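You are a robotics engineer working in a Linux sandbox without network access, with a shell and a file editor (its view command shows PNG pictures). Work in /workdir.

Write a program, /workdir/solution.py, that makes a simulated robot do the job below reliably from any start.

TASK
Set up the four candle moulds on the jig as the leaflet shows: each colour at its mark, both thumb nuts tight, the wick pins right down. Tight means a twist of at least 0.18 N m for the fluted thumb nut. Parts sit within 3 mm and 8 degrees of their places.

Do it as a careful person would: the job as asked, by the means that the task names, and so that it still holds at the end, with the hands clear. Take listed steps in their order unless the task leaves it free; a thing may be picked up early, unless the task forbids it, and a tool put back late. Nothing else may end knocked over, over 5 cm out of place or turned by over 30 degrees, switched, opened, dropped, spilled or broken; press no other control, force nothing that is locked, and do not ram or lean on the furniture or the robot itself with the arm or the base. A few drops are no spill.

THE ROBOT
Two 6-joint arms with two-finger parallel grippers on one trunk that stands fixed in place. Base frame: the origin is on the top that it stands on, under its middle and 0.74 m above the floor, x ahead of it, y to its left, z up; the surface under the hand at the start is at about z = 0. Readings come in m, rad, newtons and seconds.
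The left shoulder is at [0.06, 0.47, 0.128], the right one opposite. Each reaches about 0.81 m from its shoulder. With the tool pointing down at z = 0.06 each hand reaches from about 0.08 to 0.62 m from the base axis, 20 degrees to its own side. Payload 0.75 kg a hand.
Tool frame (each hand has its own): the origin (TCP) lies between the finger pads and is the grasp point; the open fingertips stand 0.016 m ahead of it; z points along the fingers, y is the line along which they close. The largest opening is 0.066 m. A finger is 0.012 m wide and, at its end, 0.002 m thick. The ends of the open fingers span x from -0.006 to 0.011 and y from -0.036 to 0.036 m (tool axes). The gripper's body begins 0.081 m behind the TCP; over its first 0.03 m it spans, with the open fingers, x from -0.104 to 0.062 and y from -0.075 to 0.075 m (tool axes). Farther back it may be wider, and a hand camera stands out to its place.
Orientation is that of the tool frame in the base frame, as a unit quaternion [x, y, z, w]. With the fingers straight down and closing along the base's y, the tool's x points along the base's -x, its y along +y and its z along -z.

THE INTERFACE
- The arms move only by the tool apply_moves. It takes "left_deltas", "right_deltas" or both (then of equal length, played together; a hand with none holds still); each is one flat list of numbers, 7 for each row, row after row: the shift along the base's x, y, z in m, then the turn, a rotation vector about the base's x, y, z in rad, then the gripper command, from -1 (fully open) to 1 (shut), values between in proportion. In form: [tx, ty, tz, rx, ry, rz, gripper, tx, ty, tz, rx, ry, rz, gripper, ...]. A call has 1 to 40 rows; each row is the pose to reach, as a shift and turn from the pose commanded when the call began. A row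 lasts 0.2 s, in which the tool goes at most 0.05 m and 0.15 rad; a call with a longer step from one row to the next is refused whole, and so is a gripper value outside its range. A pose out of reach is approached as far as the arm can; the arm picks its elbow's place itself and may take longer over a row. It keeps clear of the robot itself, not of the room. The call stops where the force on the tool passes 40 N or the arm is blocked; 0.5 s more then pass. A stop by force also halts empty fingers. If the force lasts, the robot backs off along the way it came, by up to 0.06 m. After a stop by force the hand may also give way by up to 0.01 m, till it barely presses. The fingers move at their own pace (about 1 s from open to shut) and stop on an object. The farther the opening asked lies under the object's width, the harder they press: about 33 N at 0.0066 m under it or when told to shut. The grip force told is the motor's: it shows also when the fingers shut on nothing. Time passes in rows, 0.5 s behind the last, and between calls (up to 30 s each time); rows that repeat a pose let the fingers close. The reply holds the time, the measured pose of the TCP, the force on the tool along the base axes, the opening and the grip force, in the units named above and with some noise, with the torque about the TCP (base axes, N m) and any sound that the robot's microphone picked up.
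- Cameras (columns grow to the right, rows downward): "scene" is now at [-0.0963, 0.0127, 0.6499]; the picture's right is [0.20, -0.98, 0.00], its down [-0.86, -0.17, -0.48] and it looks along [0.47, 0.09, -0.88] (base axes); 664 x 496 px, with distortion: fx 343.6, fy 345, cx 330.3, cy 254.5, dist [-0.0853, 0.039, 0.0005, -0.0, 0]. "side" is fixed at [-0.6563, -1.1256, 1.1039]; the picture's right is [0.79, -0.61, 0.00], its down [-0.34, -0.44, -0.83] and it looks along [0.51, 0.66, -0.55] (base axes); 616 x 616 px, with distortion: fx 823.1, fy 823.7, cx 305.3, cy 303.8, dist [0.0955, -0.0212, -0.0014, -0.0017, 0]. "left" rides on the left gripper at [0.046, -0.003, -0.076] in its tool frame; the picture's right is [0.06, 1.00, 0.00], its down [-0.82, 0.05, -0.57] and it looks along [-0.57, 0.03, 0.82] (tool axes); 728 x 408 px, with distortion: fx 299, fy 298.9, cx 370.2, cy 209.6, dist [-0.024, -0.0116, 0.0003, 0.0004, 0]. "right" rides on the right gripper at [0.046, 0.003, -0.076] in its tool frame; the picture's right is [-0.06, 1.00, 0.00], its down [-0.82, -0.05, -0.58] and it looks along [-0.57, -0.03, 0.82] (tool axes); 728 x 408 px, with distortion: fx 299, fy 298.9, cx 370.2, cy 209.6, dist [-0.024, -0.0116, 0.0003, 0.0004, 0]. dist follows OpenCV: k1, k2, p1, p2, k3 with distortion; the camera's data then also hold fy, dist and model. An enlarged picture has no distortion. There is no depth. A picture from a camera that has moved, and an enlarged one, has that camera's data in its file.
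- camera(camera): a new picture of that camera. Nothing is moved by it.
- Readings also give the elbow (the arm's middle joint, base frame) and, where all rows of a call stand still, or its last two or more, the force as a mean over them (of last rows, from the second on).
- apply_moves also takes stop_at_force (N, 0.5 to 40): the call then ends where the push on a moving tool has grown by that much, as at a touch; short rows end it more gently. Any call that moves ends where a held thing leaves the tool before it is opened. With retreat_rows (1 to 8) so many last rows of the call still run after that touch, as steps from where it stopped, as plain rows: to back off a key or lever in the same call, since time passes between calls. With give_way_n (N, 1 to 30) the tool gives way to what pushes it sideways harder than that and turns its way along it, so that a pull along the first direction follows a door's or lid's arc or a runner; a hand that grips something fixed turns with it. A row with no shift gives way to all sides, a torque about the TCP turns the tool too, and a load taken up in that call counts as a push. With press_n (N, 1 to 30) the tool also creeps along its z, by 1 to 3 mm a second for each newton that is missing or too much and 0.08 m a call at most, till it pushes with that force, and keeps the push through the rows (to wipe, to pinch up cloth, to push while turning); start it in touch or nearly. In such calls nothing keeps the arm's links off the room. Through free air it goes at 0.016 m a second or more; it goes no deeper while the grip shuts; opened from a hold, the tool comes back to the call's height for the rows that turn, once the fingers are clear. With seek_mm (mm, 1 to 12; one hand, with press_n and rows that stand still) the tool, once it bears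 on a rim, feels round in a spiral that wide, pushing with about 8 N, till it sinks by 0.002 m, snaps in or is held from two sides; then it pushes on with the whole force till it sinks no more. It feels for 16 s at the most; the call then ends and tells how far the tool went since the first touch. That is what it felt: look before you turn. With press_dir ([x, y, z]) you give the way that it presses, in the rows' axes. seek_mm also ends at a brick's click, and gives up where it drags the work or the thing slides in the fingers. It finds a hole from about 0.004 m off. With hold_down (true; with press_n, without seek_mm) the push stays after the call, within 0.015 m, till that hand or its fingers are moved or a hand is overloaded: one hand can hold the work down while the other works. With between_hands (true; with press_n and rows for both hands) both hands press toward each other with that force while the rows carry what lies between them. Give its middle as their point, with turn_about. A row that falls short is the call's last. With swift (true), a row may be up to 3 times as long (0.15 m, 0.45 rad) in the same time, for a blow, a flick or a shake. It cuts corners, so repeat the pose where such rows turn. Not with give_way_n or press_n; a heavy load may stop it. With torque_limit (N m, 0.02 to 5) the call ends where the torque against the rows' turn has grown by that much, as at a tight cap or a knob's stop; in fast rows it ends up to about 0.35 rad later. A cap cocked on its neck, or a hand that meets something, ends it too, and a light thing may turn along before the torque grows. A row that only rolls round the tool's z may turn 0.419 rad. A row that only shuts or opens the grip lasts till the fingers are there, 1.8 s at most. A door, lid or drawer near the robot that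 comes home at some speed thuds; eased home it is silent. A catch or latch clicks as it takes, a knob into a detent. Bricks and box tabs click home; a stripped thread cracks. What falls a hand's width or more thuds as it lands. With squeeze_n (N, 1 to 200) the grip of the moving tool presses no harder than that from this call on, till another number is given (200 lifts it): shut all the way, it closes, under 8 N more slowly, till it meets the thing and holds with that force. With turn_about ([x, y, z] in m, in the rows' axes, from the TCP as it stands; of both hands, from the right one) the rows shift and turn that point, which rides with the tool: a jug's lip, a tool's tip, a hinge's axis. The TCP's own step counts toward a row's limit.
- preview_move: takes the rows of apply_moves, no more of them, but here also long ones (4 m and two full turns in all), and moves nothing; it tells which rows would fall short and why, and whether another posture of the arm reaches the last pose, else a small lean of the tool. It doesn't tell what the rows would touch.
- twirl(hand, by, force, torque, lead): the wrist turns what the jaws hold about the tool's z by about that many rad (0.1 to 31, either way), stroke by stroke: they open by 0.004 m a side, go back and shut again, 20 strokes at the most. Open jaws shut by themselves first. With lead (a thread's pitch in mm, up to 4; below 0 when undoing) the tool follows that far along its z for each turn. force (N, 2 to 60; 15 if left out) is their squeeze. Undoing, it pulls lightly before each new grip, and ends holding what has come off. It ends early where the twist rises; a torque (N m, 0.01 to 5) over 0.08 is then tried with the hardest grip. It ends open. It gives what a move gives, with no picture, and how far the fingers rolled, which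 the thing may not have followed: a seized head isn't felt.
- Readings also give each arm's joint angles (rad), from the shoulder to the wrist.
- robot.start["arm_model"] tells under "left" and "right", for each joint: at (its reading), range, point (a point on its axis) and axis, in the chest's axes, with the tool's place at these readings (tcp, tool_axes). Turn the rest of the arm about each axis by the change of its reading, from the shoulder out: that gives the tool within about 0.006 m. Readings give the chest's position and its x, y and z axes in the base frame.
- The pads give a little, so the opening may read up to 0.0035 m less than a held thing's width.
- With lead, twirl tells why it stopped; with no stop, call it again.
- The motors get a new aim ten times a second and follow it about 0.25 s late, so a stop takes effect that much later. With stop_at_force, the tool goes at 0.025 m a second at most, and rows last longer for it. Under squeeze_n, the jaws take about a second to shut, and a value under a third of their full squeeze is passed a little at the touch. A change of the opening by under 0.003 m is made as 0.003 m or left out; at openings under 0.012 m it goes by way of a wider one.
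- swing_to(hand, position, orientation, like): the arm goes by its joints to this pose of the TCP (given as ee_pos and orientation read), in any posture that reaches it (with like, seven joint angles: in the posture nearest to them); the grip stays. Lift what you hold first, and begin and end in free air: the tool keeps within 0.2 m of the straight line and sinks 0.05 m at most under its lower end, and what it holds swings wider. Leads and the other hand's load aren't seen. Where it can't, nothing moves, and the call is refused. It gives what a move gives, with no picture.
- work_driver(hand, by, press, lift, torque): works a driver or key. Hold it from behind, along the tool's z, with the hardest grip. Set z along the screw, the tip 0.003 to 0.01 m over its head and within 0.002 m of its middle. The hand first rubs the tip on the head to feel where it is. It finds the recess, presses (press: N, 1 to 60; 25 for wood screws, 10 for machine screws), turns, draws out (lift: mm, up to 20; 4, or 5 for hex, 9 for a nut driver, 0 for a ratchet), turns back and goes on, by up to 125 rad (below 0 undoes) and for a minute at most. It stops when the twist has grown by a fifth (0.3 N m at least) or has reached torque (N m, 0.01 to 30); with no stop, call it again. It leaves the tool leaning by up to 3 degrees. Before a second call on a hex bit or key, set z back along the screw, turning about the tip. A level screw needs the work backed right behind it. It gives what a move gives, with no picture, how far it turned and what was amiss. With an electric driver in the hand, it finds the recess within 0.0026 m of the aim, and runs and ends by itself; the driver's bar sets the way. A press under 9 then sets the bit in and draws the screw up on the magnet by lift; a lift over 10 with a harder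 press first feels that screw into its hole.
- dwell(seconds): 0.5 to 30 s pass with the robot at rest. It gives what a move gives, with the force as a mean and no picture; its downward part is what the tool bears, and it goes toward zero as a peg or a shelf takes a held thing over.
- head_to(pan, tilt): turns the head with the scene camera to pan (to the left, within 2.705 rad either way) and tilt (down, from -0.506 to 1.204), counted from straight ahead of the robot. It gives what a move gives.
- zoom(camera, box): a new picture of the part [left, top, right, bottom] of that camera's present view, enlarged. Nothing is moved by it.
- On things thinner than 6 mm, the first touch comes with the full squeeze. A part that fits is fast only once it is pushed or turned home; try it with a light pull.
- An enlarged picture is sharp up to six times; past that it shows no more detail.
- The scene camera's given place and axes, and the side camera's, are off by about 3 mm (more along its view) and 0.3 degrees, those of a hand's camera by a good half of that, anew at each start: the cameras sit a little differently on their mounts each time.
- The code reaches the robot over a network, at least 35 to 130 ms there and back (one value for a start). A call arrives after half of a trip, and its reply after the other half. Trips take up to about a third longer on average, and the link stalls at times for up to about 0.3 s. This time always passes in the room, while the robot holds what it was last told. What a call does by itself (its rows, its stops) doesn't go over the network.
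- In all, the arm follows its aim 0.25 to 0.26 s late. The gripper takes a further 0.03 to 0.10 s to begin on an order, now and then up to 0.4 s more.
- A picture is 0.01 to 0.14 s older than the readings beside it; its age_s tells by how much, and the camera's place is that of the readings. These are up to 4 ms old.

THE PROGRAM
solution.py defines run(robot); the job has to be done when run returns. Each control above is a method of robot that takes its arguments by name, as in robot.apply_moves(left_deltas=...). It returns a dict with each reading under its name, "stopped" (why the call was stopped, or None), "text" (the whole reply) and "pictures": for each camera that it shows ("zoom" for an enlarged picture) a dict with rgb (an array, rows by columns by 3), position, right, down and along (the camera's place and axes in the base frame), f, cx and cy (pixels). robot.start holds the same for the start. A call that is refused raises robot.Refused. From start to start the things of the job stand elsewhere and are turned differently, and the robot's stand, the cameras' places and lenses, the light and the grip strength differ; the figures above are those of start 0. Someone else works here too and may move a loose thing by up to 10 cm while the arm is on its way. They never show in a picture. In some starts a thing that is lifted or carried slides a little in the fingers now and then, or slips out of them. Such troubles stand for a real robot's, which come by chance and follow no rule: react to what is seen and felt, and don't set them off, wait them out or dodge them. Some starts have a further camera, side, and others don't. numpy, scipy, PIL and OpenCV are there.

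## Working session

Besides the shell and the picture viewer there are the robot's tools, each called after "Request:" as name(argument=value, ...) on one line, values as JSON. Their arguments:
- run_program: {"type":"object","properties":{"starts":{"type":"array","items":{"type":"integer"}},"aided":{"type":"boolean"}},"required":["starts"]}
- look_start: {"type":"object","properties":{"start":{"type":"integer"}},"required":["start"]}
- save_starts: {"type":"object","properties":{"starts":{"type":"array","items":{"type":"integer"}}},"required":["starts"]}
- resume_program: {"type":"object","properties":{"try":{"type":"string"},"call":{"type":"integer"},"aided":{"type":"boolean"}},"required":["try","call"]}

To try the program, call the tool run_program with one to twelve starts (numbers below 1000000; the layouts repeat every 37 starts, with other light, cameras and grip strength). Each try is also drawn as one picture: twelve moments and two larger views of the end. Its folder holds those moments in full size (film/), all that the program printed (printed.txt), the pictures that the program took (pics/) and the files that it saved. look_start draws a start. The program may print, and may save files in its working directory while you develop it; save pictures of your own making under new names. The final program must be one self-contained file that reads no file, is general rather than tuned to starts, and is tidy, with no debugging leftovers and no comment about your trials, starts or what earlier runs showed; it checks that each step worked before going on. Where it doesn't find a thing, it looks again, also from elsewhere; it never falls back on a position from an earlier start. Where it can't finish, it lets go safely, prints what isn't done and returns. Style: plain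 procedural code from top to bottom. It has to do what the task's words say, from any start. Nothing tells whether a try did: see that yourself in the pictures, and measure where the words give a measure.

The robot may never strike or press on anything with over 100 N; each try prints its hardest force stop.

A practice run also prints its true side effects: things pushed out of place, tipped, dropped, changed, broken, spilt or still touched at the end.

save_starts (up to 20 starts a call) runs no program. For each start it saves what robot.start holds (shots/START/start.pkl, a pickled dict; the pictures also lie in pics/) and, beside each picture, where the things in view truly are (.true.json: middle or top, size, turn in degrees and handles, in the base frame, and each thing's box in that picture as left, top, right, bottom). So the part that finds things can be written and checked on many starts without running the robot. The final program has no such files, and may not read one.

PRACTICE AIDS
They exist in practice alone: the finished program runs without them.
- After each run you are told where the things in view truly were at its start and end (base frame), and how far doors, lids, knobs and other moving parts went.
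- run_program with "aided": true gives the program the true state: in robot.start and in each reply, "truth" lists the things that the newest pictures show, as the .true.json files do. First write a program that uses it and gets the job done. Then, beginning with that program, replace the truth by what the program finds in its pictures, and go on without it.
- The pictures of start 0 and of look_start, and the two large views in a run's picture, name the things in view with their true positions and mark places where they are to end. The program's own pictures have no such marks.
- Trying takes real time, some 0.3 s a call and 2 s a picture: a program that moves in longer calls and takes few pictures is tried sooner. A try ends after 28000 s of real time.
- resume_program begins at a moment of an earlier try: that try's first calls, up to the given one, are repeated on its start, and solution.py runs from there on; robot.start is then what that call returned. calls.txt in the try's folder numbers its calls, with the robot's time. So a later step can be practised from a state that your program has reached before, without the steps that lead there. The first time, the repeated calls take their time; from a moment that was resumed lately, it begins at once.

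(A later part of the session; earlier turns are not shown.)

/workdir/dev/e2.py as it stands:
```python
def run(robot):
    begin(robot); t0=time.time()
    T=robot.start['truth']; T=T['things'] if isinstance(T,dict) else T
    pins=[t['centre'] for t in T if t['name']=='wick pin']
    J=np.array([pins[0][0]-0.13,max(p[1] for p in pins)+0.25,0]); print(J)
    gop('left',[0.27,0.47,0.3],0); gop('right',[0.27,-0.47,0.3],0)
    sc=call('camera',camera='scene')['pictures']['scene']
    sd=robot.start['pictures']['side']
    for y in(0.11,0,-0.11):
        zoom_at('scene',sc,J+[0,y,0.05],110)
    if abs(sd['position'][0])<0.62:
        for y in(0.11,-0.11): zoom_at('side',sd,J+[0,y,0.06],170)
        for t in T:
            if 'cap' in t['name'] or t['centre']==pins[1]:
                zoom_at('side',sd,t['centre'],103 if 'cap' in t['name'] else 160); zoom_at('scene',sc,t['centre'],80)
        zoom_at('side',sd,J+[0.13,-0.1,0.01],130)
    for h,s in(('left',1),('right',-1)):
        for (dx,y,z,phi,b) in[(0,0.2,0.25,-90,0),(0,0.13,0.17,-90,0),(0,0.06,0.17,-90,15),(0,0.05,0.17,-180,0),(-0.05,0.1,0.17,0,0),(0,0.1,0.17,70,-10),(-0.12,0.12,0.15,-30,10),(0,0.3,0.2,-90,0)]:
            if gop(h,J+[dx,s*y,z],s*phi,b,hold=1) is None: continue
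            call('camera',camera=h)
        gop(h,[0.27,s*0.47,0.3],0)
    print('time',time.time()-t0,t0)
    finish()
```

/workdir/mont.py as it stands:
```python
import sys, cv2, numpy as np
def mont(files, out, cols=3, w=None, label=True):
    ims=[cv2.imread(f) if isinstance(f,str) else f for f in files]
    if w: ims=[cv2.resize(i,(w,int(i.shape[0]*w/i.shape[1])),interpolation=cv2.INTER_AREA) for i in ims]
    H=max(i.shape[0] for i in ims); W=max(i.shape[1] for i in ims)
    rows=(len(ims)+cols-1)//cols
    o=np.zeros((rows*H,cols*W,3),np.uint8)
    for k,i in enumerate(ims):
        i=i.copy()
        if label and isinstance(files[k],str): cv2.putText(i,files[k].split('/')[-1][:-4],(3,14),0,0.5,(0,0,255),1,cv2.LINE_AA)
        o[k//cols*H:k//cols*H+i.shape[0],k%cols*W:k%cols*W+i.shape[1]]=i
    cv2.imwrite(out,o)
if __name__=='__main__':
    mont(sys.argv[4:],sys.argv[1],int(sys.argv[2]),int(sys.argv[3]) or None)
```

View /workdir/pics/a.png

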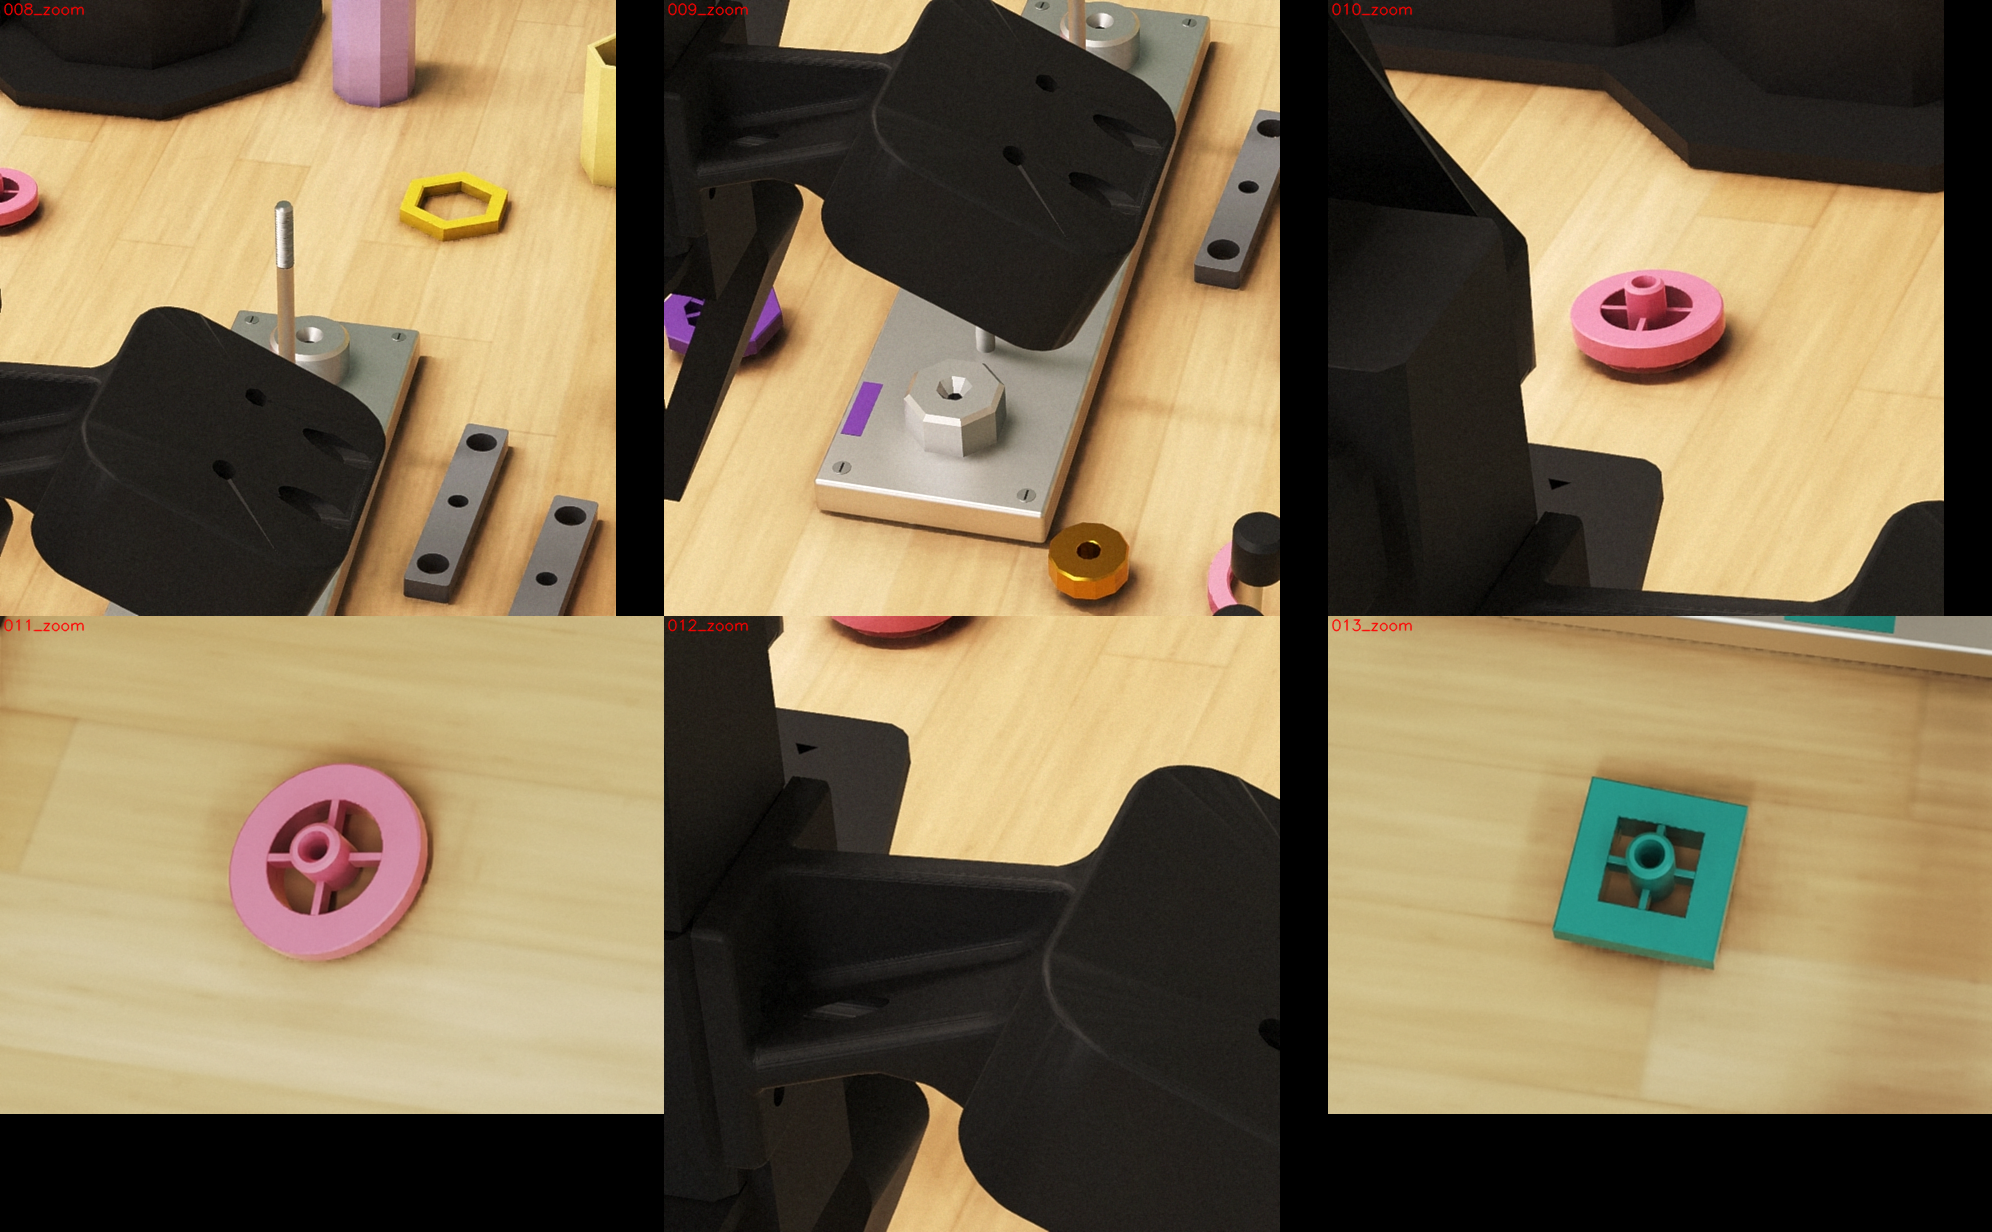

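View /workdir/pics/b.png

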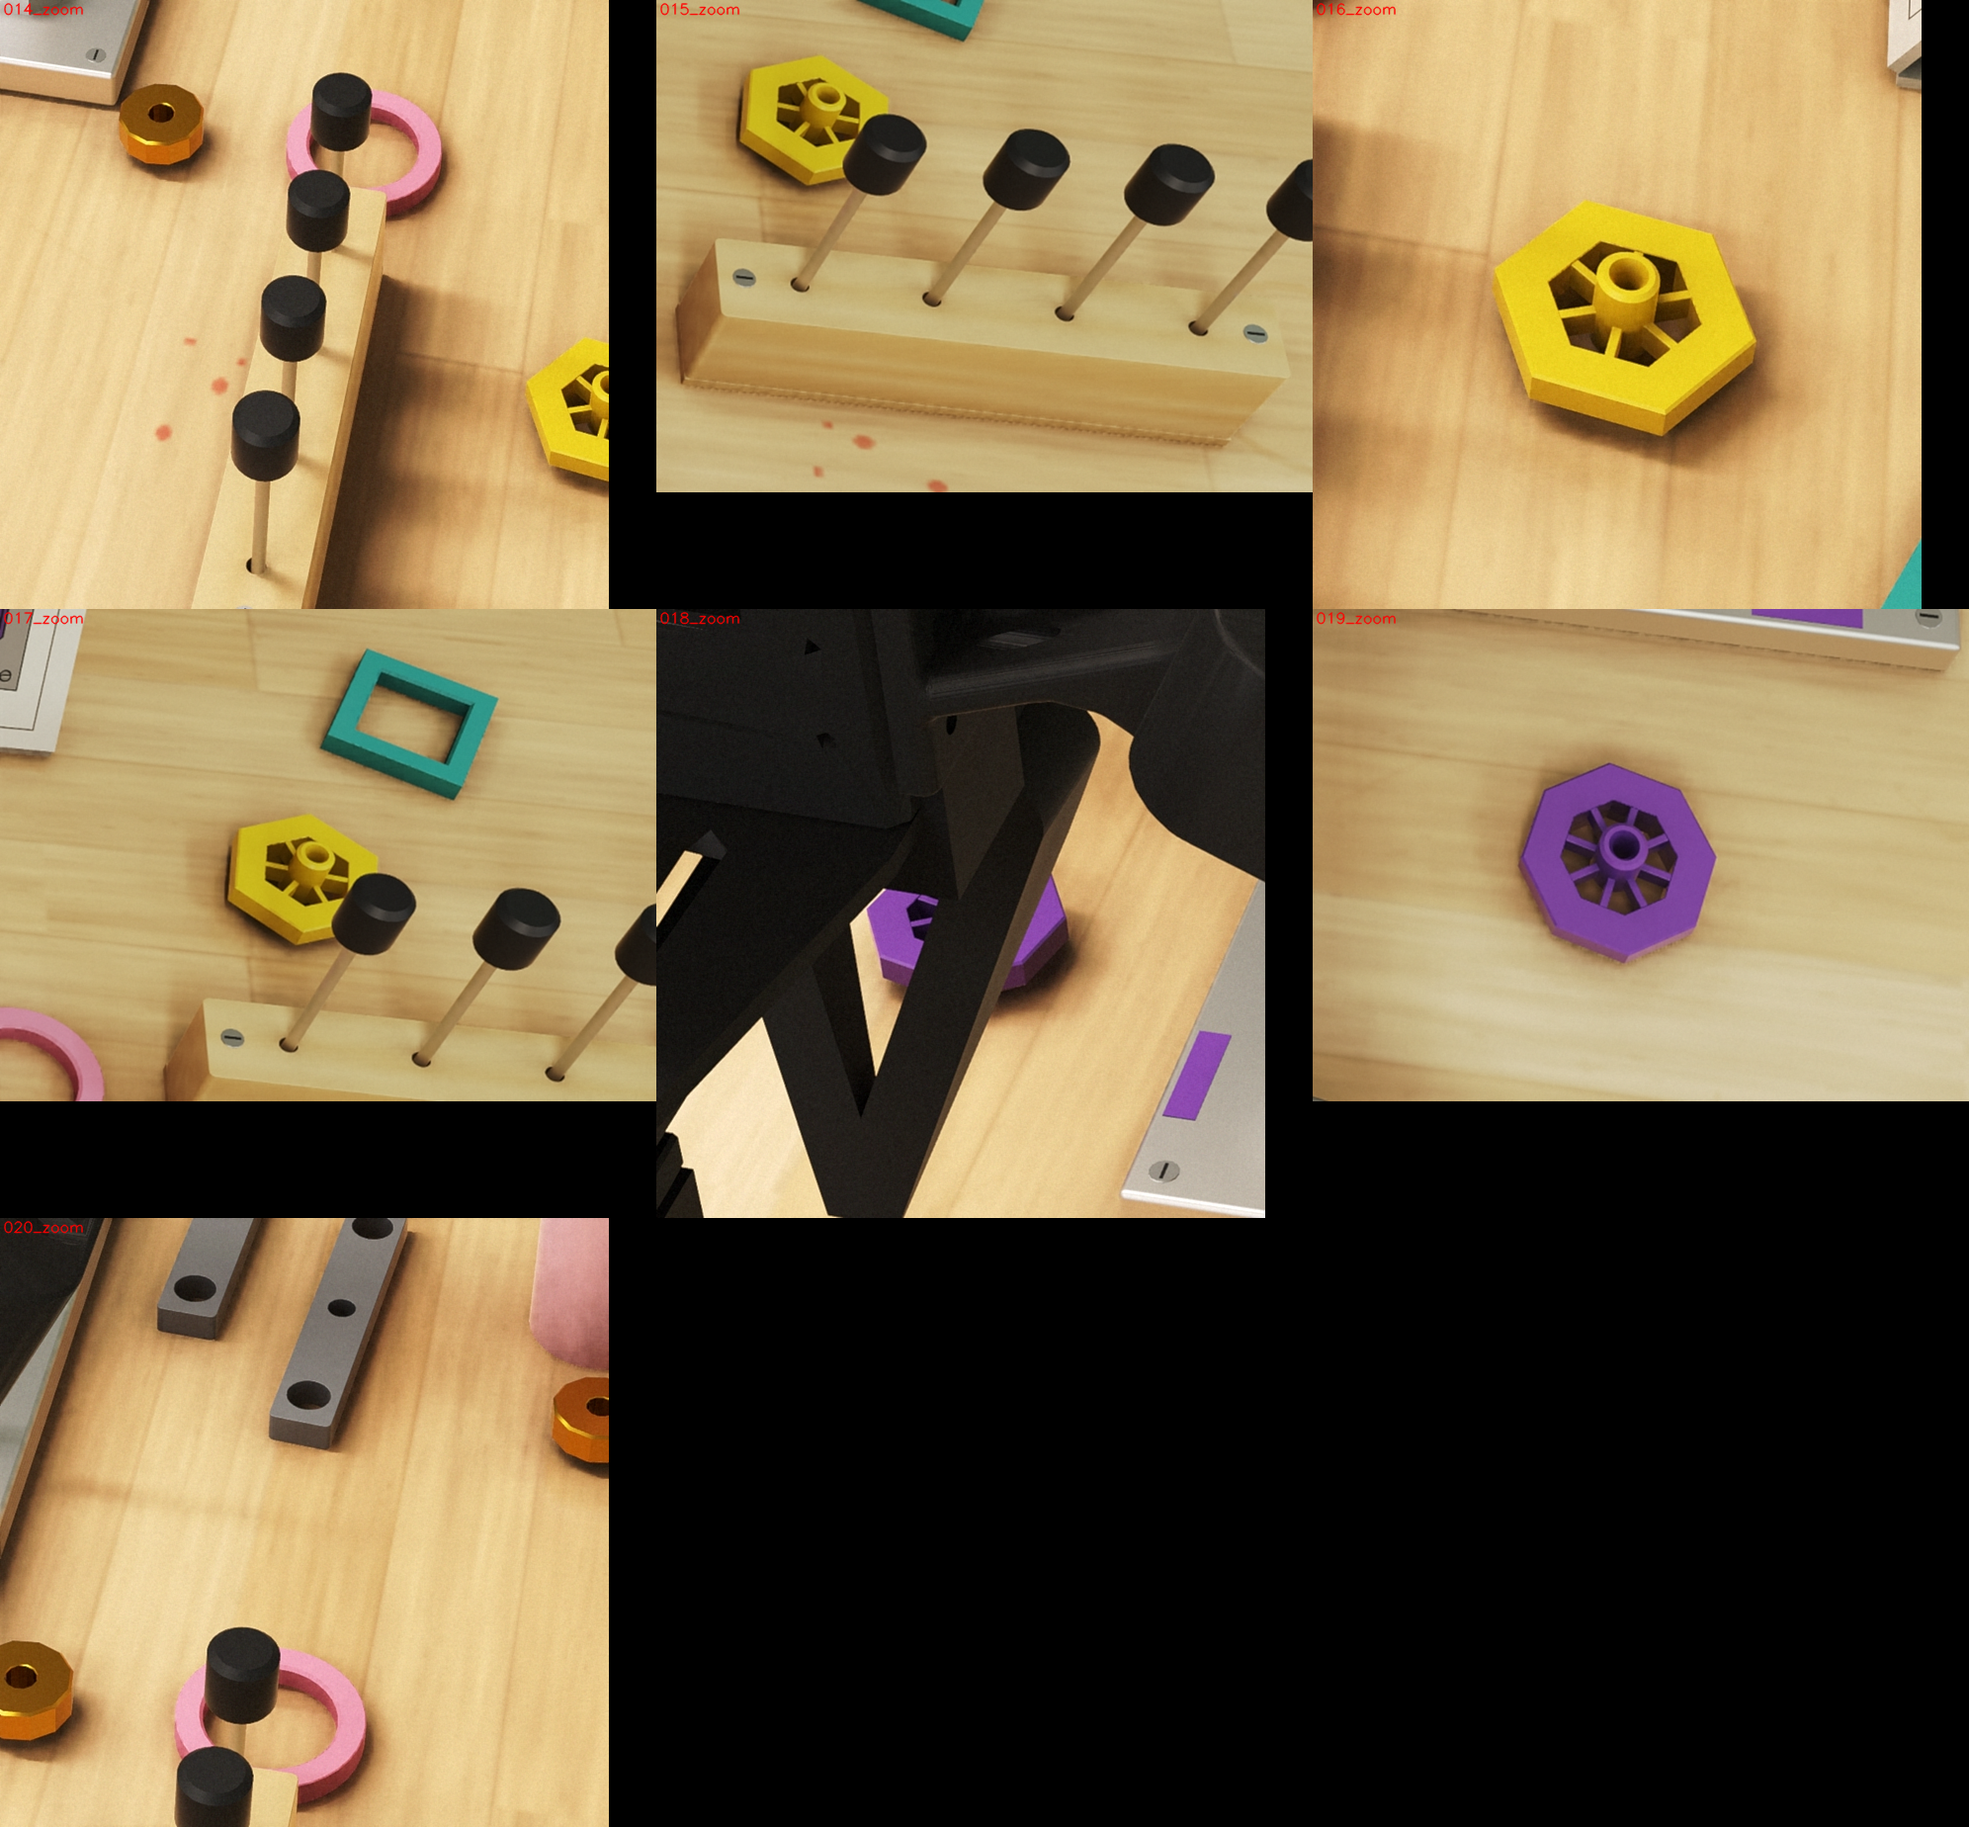

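```bash
mkdir -p /workdir/src; cd /workdir/src; cat > a_base.py <<'EOF'
"""Sets up the four candle moulds on the jig in the leaflet's order: seals, tubes, caps, bars, nuts, wick pins.

Every part is found in the head camera, measured again in the hand camera before it is gripped, and steered
onto its place by fitting wire models of the jig and of the held part to the hand camera's pictures.
Lengths are in metres and angles in radians; a pose is a 4 x 4 matrix in the base frame.
"""
import cv2
import numpy as np
from scipy.spatial import ConvexHull
from scipy.spatial.transform import Rotation

MM = 0.001
DEG = np.pi / 180


# ---------------------------------------------------------------- poses

def rot_z(a):
    return np.array([[np.cos(a), -np.sin(a), 0], [np.sin(a), np.cos(a), 0], [0, 0, 1.0]])


def rot_y(a):
    return np.array([[np.cos(a), 0, np.sin(a)], [0, 1.0, 0], [-np.sin(a), 0, np.cos(a)]])


def rot_of(vector):
    return cv2.Rodrigues(np.array(vector, float))[0]


def vec_of(R):
    return Rotation.from_matrix(R).as_rotvec()


def make_pose(p, R=None):
    T = np.eye(4)
    T[:3, 3] = p
    if R is not None:
        T[:3, :3] = R
    return T


def inverse(T):
    return make_pose(-T[:3, :3].T @ T[:3, 3], T[:3, :3].T)


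def carry(T, points):
    return np.asarray(points) @ T[:3, :3].T + T[:3, 3]


def shifted(T, d):
    return make_pose(T[:3, 3] + d, T[:3, :3])


def nudged(T, x, pivot=None):
    """The pose turned by x[3:] about the pivot (its own origin if none is given) and shifted by x[:3]."""
    pivot = T[:3, 3] if pivot is None else pivot
    R = rot_of(x[3:])
    return make_pose(pivot + R @ (T[:3, 3] - pivot) + x[:3], R @ T[:3, :3])


def gap(A, B):
    """The shift and turn that take pose B to pose A."""
    return np.r_[A[:3, 3] - B[:3, 3], vec_of(A[:3, :3] @ B[:3, :3].T)]


def yaw_of(T):
    return np.arctan2(T[1, 0] - T[0, 1], T[0, 0] + T[1, 1])


def lean_of(T):
    return np.arccos(np.clip(T[2, 2], -1, 1))


def wrap(a, period=2 * np.pi):
    return (a + period / 2) % period - period / 2


def length(v):
    return np.linalg.norm(v, axis=-1)


EOF
cat > b_model.py <<'EOF'
# ---------------------------------------------------------------- wire models (built in mm, kept in m)

def new_model():
    return {"points": np.zeros((0, 3)), "tangents": np.zeros((0, 3)), "barrels": [], "solids": []}


def add_line(model, a, b, count=None):
    a, b = np.array(a, float), np.array(b, float)
    count = count or max(2, int(length(b - a) / 2.17))
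    s = (np.arange(count)[:, None] + 0.75) / (count + 0.5)
    model["points"] = np.vstack([model["points"], (a + s * (b - a)) * MM])
    model["tangents"] = np.vstack([model["tangents"], np.tile((b - a) / length(b - a), (count, 1))])


def corners(sides, half, z, at=(0, 0)):
    """Corners of a rectangle (half is a pair) or of a regular polygon that has a flat toward x."""
    if np.ndim(half):
        xy = np.array([[1, 1], [-1, 1], [-1, -1], [1, -1]]) * np.array(half, float)
    else:
        a = (np.arange(sides) + 0.5) * 2 * np.pi / sides
        xy = np.c_[np.cos(a), np.sin(a)] * half / np.cos(np.pi / sides)
    return np.c_[xy + at, np.full(len(xy), float(z))]


def add_rim(model, sides, half, z, at=(0, 0)):
    """A level outline; no sides means a circle."""
    if sides:
        c = corners(sides, half, z, at)
        for a, b in zip(c, np.roll(c, -1, 0)):
            add_line(model, a, b)
        return
    count = 56 if half > 10.2 else 24
    a = np.arange(count) * 2 * np.pi / count
    ring = np.c_[at[0] + half * np.cos(a), at[1] + half * np.sin(a), np.full(count, z)]
    model["points"] = np.vstack([model["points"], ring * MM])
    model["tangents"] = np.vstack([model["tangents"], np.c_[-np.sin(a), np.cos(a), 0 * a]])


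def add_flanks(model, sides, half, z0, z1, at=(0, 0)):
    """The upright edges of a prism, or the two outlines of a cylinder."""
    if not sides:
        model["barrels"].append(np.array([at[0], at[1], half, z0, z1]) * MM)
        return
    for a, b in zip(corners(sides, half, z0, at), corners(sides, half, z1, at)):
        add_line(model, a, b)


def walls(sides, half, at, grow):
    """The upright planes of a prism as rows (normal, offset), moved outward by grow."""
    count = sides or 24
    a = np.arange(count) * 2 * np.pi / count
    normals = np.c_[np.cos(a), np.sin(a), 0 * a]
    reach = np.tile(half, 2) if np.ndim(half) else half * (1 if sides or grow > 0 else np.cos(np.pi / count))
    return np.c_[normals, (reach + grow + normals[:, :2] @ at) * MM]


def add_solid(model, sides, half, z0, z1, at=(0, 0), bore=0, bore_sides=None):
    """A prism that hides what lies behind it."""
    planes = np.vstack([walls(sides, half, at, -0.1), [0, 0, 1, (z1 - 0.1) * MM], [0, 0, -1, -(z0 + 0.1) * MM]])
    hole = walls(sides if bore_sides is None else bore_sides, bore, at, 0.1) if bore else None
    model["solids"].append((planes, hole))


def add_prism(model, sides, half, z0, z1, at=(0, 0), bore=0):
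    add_solid(model, sides, half, z0, z1, at, bore)
    add_flanks(model, sides, half, z0, z1, at)
    for z in (z0, z1):
        add_rim(model, sides, half, z, at)
        if bore:
            add_rim(model, sides, bore, z, at)


EOF
cat > d_fit.py <<'EOF'
# ---------------------------------------------------------------- pictures and model fitting

def make_view(picture, pose=None):
    """A picture with its lens and its camera's pose, which is the one read unless another is given."""
    u, _, vt = np.linalg.svd(np.c_[picture["right"], picture["down"], picture["along"]])
    read = make_pose(picture["position"], u @ vt)
    return {"rgb": np.asarray(picture["rgb"], np.float32), "read": read, "pose": read if pose is None else pose,
            "f": np.array([picture["f"], picture.get("fy", picture["f"])]),
            "centre": np.array([picture["cx"], picture["cy"]]),
            "dist": np.array(picture.get("dist", np.zeros(5)), float), "cache": {}}


def project(view, points):
    """Pixels of points of the base frame; those behind the camera land far outside the picture."""
    local = carry(inverse(view["pose"]), points)
    xy = local[..., :2] / np.maximum(local[..., 2:], 1e-4)
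    x, y = xy[..., 0], xy[..., 1]
    r2 = np.minimum(x * x + y * y, 3.0)
    k1, k2, p1, p2 = view["dist"][:4]
    s = 1 + k1 * r2 + k2 * r2 * r2
    bent = np.stack([x * s + 2 * p1 * x * y + p2 * (r2 + 2 * x * x), y * s + p1 * (r2 + 2 * y * y) + 2 * p2 * x * y], -1)
    return bent * view["f"] + view["centre"]


def onto_level(view, pixels, z):
    """Where the rays through these pixels meet the level z."""
    K = np.array([[view["f"][0], 0, view["centre"][0]], [0, view["f"][1], view["centre"][1]], [0, 0, 1]])
    xy = cv2.undistortPoints(np.array(pixels, float).reshape(-1, 1, 2), K, view["dist"])[:, 0]
    rays = np.c_[xy, np.ones(len(xy))] @ view["pose"][:3, :3].T
    eye = view["pose"][:3, 3]
    return eye + rays * (z - eye[2]) / np.minimum(rays[:, 2:], -1e-3)


def in_frame(view, pixels, margin=3):
    size = np.array(view["rgb"].shape[1::-1])
    return ((pixels > margin) & (pixels < size - 1 - margin)).all(-1)


def span_inside(planes, points, rays):
    """The stretch of each ray (0 at its point, 1 at the eye) that lies inside a convex body."""
    rate = rays @ planes[:, :3].T
    t = (planes[:, 3] - points @ planes[:, :3].T) / np.where(np.abs(rate) < 1e-12, 1e-12, rate)
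    return np.where(rate < -1e-12, t, -9).max(1), np.where(rate >= -1e-12, t, 9).min(1)


def unhidden(eye, points, bodies):
    """Which points the eye sees past the bodies, each a (model, pose)."""
    seen = np.ones(len(points), bool)
    for model, pose in bodies:
        back = inverse(pose)
        for planes, hole in model["solids"]:
            index = np.flatnonzero(seen)
            local = carry(back, points[index])
            rays = carry(back, eye) - local
            first, last = span_inside(planes, local, rays)
            first, last = np.maximum(first, 0), np.minimum(last, 1)
            blocked = last > first
            if hole is not None and blocked.any():
                into, out = span_inside(hole, local, rays)
                blocked &= (into > first) | (out < last)
            seen[index[blocked]] = False
    return seen


def outline(model, pose, eye):
    """Points and tangents of a model's edges in the base frame, with its cylinders' outlines as the eye sees them."""
    points, tangents = [model["points"]], [model["tangents"]]
    local = carry(inverse(pose), eye)
    for x, y, r, z0, z1 in model["barrels"]:
        toward = np.arctan2(local[1] - y, local[0] - x)
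        spread = np.arccos(min(1, r / max(1e-6, np.hypot(local[0] - x, local[1] - y))))
        count = max(2, int((z1 - z0) / (2.17 * MM)))
        z = z0 + (z1 - z0) * (np.arange(count) + 0.75) / (count + 0.5)
        for a in (toward - spread, toward + spread):
            points.append(np.c_[np.full(count, x + r * np.cos(a)), np.full(count, y + r * np.sin(a)), z])
            tangents.append(np.tile([0, 0, 1.0], (count, 1)))
    return carry(pose, np.vstack(points)), np.vstack(tangents) @ pose[:3, :3].T


def edges_in_view(view, bodies, others=()):
    """The visible edge points of the bodies: in space, in pixels, their normals in the picture, and their indices."""
    eye = view["pose"][:3, 3]
    parts = [outline(model, pose, eye) for model, pose in bodies]
    points, tangents = np.vstack([p[0] for p in parts]), np.vstack([p[1] for p in parts])
    index = np.flatnonzero(in_frame(view, project(view, points)))
    index = index[unhidden(eye, points[index], list(bodies) + list(others))]
    points = points[index]
    pixels = project(view, points)
    along = project(view, points + 1e-4 * tangents[index]) - pixels
    along /= length(along)[:, None] + 1e-12
    return points, pixels, np.c_[-along[:, 1], along[:, 0]], index


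def smoothed(view, sigma):
    if sigma not in view["cache"]:
        view["cache"][sigma] = cv2.GaussianBlur(40 * np.log(view["rgb"] + 40), (0, 0), sigma)
    return view["cache"][sigma]


def sample(image, pixels):
    return cv2.remap(image, pixels.astype(np.float32), None, cv2.INTER_LINEAR, borderMode=cv2.BORDER_REPLICATE)


def edge_peaks(view, pixels, normals, reach):
    """Across each edge point, the places (px) and the strengths of the colour steps within reach."""
    offsets = np.arange(-np.ceil(reach) - 2, np.ceil(reach) + 2.5)
    across = pixels[:, None] + offsets[None, :, None] * normals[:, None]
    along = np.c_[normals[:, 1], -normals[:, 0]][:, None]
    profile = sum(sample(smoothed(view, 0.8), across + k * along) for k in (-2, -1, 0, 1, 2)) / 5
    step = length(profile[:, 2:] - profile[:, :-2]) / 2
    a, b, c = step[:, :-2], step[:, 1:-1], step[:, 2:]
    peak = (b >= a) & (b > c)
    place = offsets[2:-2] + np.where(peak, 0.5 * (a - c) / np.minimum(a - 2 * b + c, -1e-6), 0)
    return place, np.where(peak, b * b / (b * b + 1.2 ** 2), 0)


def pixel_rates(view, points, normals, pivot):
    """How far each edge point moves along its normal (px) for each shift of its body and turn about the pivot."""
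    here = project(view, points)
    rate = np.stack([((project(view, points + 1e-5 * e) - here) * normals).sum(1) for e in np.eye(3)], 1) / 1e-5
    return np.c_[rate, np.cross(points - pivot, rate)]


def fit_edges(views, bodies, spread, others=(), pivot=None, reaches=(8, 4, 2), expected=None):
    """Moves the bodies as one until their edges lie on the pictures' edges.

    spread gives how far they may be off (shift, then turn about the pivot) from where they are, or from where the
    motion expected puts them. Returns the motion, the share of edge points that found an edge, and the covariance.
    """
    pivot = bodies[0][1][:3, 3] if pivot is None else pivot
    prior = np.diag(1 / np.square(spread)) if np.ndim(spread) == 1 else np.linalg.inv(spread)
    anchor = make_pose(pivot) if expected is None else expected @ make_pose(pivot)
    motion, share, weight = np.eye(4), 0.0, prior
    for reach in reaches:
        moved = [(model, motion @ pose) for model, pose in bodies]
        found = [edges_in_view(view, moved, others) for view in views]
        found = [(view,) + f for view, f in zip(views, found) if len(f[0]) > 3]
        if not found:
            return motion, 0.0, np.linalg.inv(prior)
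        centre = carry(motion, pivot)
        J = np.vstack([pixel_rates(view, points, normals, centre) for view, points, _, normals, _ in found])
        peaks = [edge_peaks(view, pixels, normals, reach) for view, _, pixels, normals, _ in found]
        place, strength = np.vstack([p[0] for p in peaks]), np.vstack([p[1] for p in peaks])
        off, x = gap(motion @ make_pose(pivot), anchor), np.zeros(6)
        for width in np.geomspace(reach / 2, max(0.6, reach / 5), 6):
            fit = strength * np.exp(-0.5 * np.square((place - (J @ x)[:, None]) / width))
            w = fit.sum(1) / (fit.sum(1) + 0.25) / max(1.0, width) ** 2 / 4
            aim = (fit * place).sum(1) / (fit.sum(1) + 1e-9)
            weight = J.T @ (J * w[:, None]) + prior
            x = np.linalg.solve(weight, J.T @ (w * aim) - prior @ off)
        share = np.mean(((np.abs(place - (J @ x)[:, None]) < 1.2) * strength).max(1) > 0.25)
        motion = nudged(motion, x, centre)
    return motion, share, np.linalg.inv(weight)


def edge_energy(view, sigma):
    """For each pixel, its colour gradient as a doubled-angle vector that saturates at clear edges."""
    if ("energy", sigma) not in view["cache"]:
        image = smoothed(view, sigma)
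        gx, gy = cv2.Sobel(image, -1, 1, 0, scale=sigma / 8), cv2.Sobel(image, -1, 0, 1, scale=sigma / 8)
        xx, yy, xy = (gx * gx).sum(2), (gy * gy).sum(2), (gx * gy).sum(2)
        view["cache"]["energy", sigma] = np.dstack([xx - yy, 2 * xy]) / (xx + yy + 2.5 ** 2)[..., None]
    return view["cache"]["energy", sigma]


def best_shift(view, pixels, normals, reach, sigma):
    """The shift in the picture (px, up to reach) that lays these edge points best on edges, and how well."""
    energy = np.pad(edge_energy(view, sigma), ((reach, reach), (reach, reach), (0, 0)))
    doubled = np.c_[normals[:, 0] ** 2 - normals[:, 1] ** 2, 2 * normals[:, 0] * normals[:, 1]].astype(np.float32)
    stride, size = max(1, int(sigma)), 2 * reach + 1
    score = np.zeros(energy[:size:stride, :size:stride, 0].shape, np.float32)
    for (u, v), d in zip(np.rint(pixels).astype(int), doubled):
        score += np.maximum(energy[v:v + size:stride, u:u + size:stride] @ d, 0)
    row, column = np.unravel_index(score.argmax(), score.shape)
    return np.array([column, row]) * stride - reach, score.max() / max(len(pixels), 20)


EOF
cd ../dev; cat > ld.py <<'EOF'
import sys, json, glob, pickle, os
def src(*names):
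    return ''.join(open(f).read() for f in sorted(glob.glob('/workdir/src/*.py')) if not names or os.path.basename(f)[0] in names)
def load(f):
    import cv2
    f=f[:-4] if f.endswith('.png') else f
    p=json.load(open(f+'.json')); p['rgb']=cv2.imread(f+'.png')[:,:,::-1].copy(); return p
def draw(view,bodies,others=(),s=1,col=(0,0,255),img=None):
    import cv2, numpy as np, __main__ as M
    if img is None: img=cv2.resize(np.clip(view['rgb'],0,255).astype(np.uint8)[:,:,::-1],None,fx=s,fy=s,interpolation=cv2.INTER_CUBIC)
    _,px,_,_=M.edges_in_view(view,bodies,others)
    for u,v in px: cv2.circle(img,(int(((u+.5)*s-.5)*16),int(((v+.5)*s-.5)*16)),12,col,-1,cv2.LINE_AA,4)
    return img
sys.path.insert(0,'/workdir')
from mont import mont
EOF
cat > geo.py <<'EOF'
from ld import *
exec(src('a','b','d'))
np.set_printoptions(precision=2,suppress=True,linewidth=200)
N=[0,4,6,8]
def jig(g):
    m=new_model(); H=g['H']
    add_solid(m,4,(g['px'],g['py']),0,H); add_rim(m,4,(g['px'],g['py']),H-g['pc'])
    Y=[g['y2'],g['y1'],-g['y1'],-g['y2']]
    for k,(n,y) in enumerate(zip(N,Y)):
        a=g['a%d'%k]; at=(0,y)
        mm=new_model()
        add_solid(mm,n,a,H,g['zs']-g['ch'],(0,0)); add_solid(mm,n,a-g['cw'],H,g['zs'],(0,0),bore=g['fun'])
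        add_rim(mm,n,a,H); add_rim(mm,n,a,g['zs']-g['ch']); add_rim(mm,n,a-g['cw'],g['zs']); add_flanks(mm,n,a,H,g['zs']-g['ch']); add_rim(mm,n,g['fun'],g['zs'])
        T=make_pose([0,y*MM,0],rot_z(np.pi/2))
        m['points']=np.vstack([m['points'],carry(T,mm['points'])]); m['tangents']=np.vstack([m['tangents'],mm['tangents']@T[:3,:3].T])
        for b in mm['barrels']: m['barrels'].append(b+[0,y*MM,0,0,0])
        for pl,ho in mm['solids']:
            f=lambda P:None if P is None else np.c_[P[:,:3]@T[:3,:3].T,P[:,3]+P[:,:3]@T[:3,:3].T@T[:3,3]]
            m['solids'].append((f(pl),f(ho)))
        add_rim(m,4,(g['mw'],g['ml']),H+g['mz'],(g['mx'],y))
    for s in(1,-1):
        at=(0,s*g['ys']); add_solid(m,0,g['rs'],H,g['zt']-1,at); add_flanks(m,0,g['rs'],H,g['zt']-1.5,at); add_rim(m,0,g['rt'],g['zt'],at); add_rim(m,0,g['rs'],H,at); add_rim(m,0,g['rs'],g['zth'],at)
        for t in(1,-1): add_rim(m,0,g['sr'],H+g['sz'],(t*g['sx'],s*g['sy']))
    return m
def bundle(views,groups,g,free,campri,iters=(10,6,4,3,2,2,2),fixcam=False):
    """views: list of (view,camgroup,[(builder,posekey)]); groups: posekey->[pose,sigma]; cam motions per camgroup"""
    cams=sorted({c for _,c,_ in views}); keys=list(groups); g0=dict(g)
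    base={k:groups[k][0].copy() for k in keys}
    for reach in iters:
        rows=[];pl=[];st=[]
        nv=6*len(cams)+6*len(keys)+len(free); mods={}
        for v,c,items in views:
            v['pose']=CM.setdefault(c,np.eye(4))@v['read']
            for b,k in items:
                if b not in mods:
                    mods[b]=[b(g)]+[b({**g,f:g[f]+1e-4}) for f in free]
            for b,k in items:
                T=groups[k][0]; P,px,nr,idx=edges_in_view(v,[(mods[b][0],T)],[(mods[bb][0],groups[kk][0]) for bb,kk in items if kk!=k])
                if len(P)<4: continue
                J=np.zeros((len(P),nv)); eye=v['pose'][:3,3]
                i=cams.index(c); J[:,6*i:6*i+6]=-pixel_rates(v,P,nr,eye)
                i=len(cams)+keys.index(k); R=pixel_rates(v,P,nr,T[:3,3]); J[:,6*i:6*i+6]=R
                for j,m2 in enumerate(mods[b][1:]):
                    P2=outline(m2,T,eye)[0]
                    if len(P2)==len(outline(mods[b][0],T,eye)[0]): J[:,nv-len(free)+j]=((P2[idx]-P)*R[:,:3]).sum(1)/1e-4
                a,s=edge_peaks(v,px,nr,reach); rows.append(J); pl.append(a); st.append(s)
        J=np.vstack(rows); place=np.vstack(pl); strength=np.vstack(st)
        sig=np.r_[np.concatenate([campri]*len(cams)),np.concatenate([groups[k][1] for k in keys]),np.full(len(free),1.0)]
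        v0={c:v for v,c,_ in views}
        off=np.r_[np.concatenate([gap(v0[c]['pose'],v0[c]['read']) for c in cams]),np.concatenate([gap(groups[k][0],base[k]) for k in keys]),np.zeros(len(free))]
        prior=np.diag(1/sig**2); x=np.zeros(nv)
        for width in np.geomspace(reach/2,max(.6,reach/5),8):
            fit=strength*np.exp(-.5*((place-(J@x)[:,None])/width)**2); w=fit.sum(1)/(fit.sum(1)+.25)/max(1,width)**2
            aim=(fit*place).sum(1)/(fit.sum(1)+1e-9); W=J.T@(J*w[:,None])+prior; x=np.linalg.solve(W,J.T@(w*aim)-prior@off)
        for i,c in enumerate(cams): CM[c]=nudged(CM[c],x[6*i:6*i+6],v0[c]['pose'][:3,3])
        for i,k in enumerate(keys): groups[k][0]=nudged(groups[k][0],x[6*(i+len(cams)):][:6])
        for j,f in enumerate(free): g[f]+=x[nv-len(free)+j]
    sd=np.sqrt(np.diag(np.linalg.inv(W)))[nv-len(free):]
    print('share',np.mean(((np.abs(place-(J@x)[:,None])<1.2)*strength).max(1)>.25),{f:'%.2f±%.2f'%(g[f],s) for f,s in zip(free,sd)})
    for v,c,_ in views: v['pose']=CM[c]@v['read']
    for c in cams: print(c,gap(v0[c]['pose'],v0[c]['read'])*np.r_[[1000]*3,[57.3]*3])
CM={}
G=dict(H=12,px=45,py=170,pc=1,y1=38.5,y2=128.5,a0=18.3,a1=15.8,a2=17.8,a3=18.3,zs=30,ch=2,cw=1.5,fun=6,mw=4,ml=15,mz=0.1,mx=-38,ys=83.5,rs=4,rt=3,zt=124,zth=98,sr=3.5,sz=0.3,sx=36.5,sy=162)
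if __name__=='__main__':
    V=[];GR={}
    for run,key,J,fs in[('002_start0','j0',(0.246,0.047),[('010_zoom','s0'),('011_zoom','s0')]),('004_start18','j18',(0.246,-0.001),[('005_zoom','s18'),('006_zoom','s18'),('007_zoom','s18'),('008_zoom','d18'),('009_zoom','d18'),('000_side','d18')]),('004_start12','j12',(0.296,-0.001),[('005_zoom','s12'),('006_zoom','s12'),('007_zoom','s12'),('008_zoom','d12'),('009_zoom','d12')])]:
        GR[key]=[make_pose([*J,0]),np.array([1e-6]*6)]
        for f,c in fs:
            v=make_view(load(f'../runs/{run}/pics/{f}'))
            if c not in CM:
                _,px,nr,_=edges_in_view(v,[(jig(G),GR[key][0])]); sh,sc=best_shift(v,px,nr,40,2.0)
                CM[c]=nudged(np.eye(4),np.r_[0,0,0,v['pose'][:3,:3]@[sh[1],-sh[0],0]/v['f'][0]],v['pose'][:3,3]); print(c,sh,sc)
            V.append((v,c,[(jig,key)]))
    cp=np.array([.004]*3+[.006]*3)
    bundle(V,GR,G,[],cp,(10,6,4))
    bundle(V,GR,G,[k for k in G if k not in('py','H')],cp)
    mont([draw(v,[(jig(G),GR[i[0][1]][0])]) for v,c,i in [V[0],V[1],V[5],V[6],V[11],V[12]]],'../pics/a.png')
    pickle.dump((G,CM),open('jig.pkl','wb'))
EOF
time python3 geo.py
```

```text
s0 [-4  0] 0.55753165
s18 [-16  10] 0.54776806
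d18 [-10  -8] 0.2538685
s12 [8 6] 0.514638
d12 [14  2] 0.6448557
share 0.6598844957796535 {}
d12 [ 5.69  4.97 -2.78 -0.09 -0.21 -0.12]
d18 [ 7.18 -4.75 -2.7   0.1   0.09  0.07]
s0 [-3.66 -4.62 -7.76  0.29 -0.54  0.14]
s12 [-17.41  -0.26  -4.61   0.23  -1.45   0.01]
s18 [-4.12 -2.65  0.12 -0.28 -0.67  0.04]
share 0.7414035087719298 {'px': '44.61±0.04', 'pc': '0.74±0.10', 'y1': '38.12±0.02', 'y2': '128.20±0.03', 'a0': '18.54±0.02', 'a1': '15.56±0.02', 'a2': '17.56±0.02', 'a3': '18.05±0.02', 'zs': '30.10±0.06', 'ch': '1.93±0.05', 'cw': '2.08±0.02', 'fun': '6.45±0.03', 'mw': '4.61±0.02', 'ml': '14.98±0.04', 'mz': '0.29±0.09', 'mx': '-38.76±0.04', 'ys': '83.07±0.03', 'rs': '3.77±0.01', 'rt': '3.59±0.03', 'zt': '125.90±0.12', 'zth': '97.08±0.12', 'sr': '2.53±0.03', 'sz': '0.61±0.08', 'sx': '37.06±0.04', 'sy': '161.31±0.05'}
d12 [ 9.31 -0.73 -4.33  0.09 -0.08 -0.1 ]
d18 [ 4.4  -2.49 -8.06  0.26  0.04 -0.01]
s0 [ 7.91 -3.56 -3.38  0.21  0.43  0.13]
s12 [ 2.55 -5.64  2.26  0.47 -0.31  0.05]
s18 [ 3.93 -3.27  2.04 -0.25 -0.04  0.07]
real	0m3.937s
user	0m4.988s
sys	0m0.271s
```

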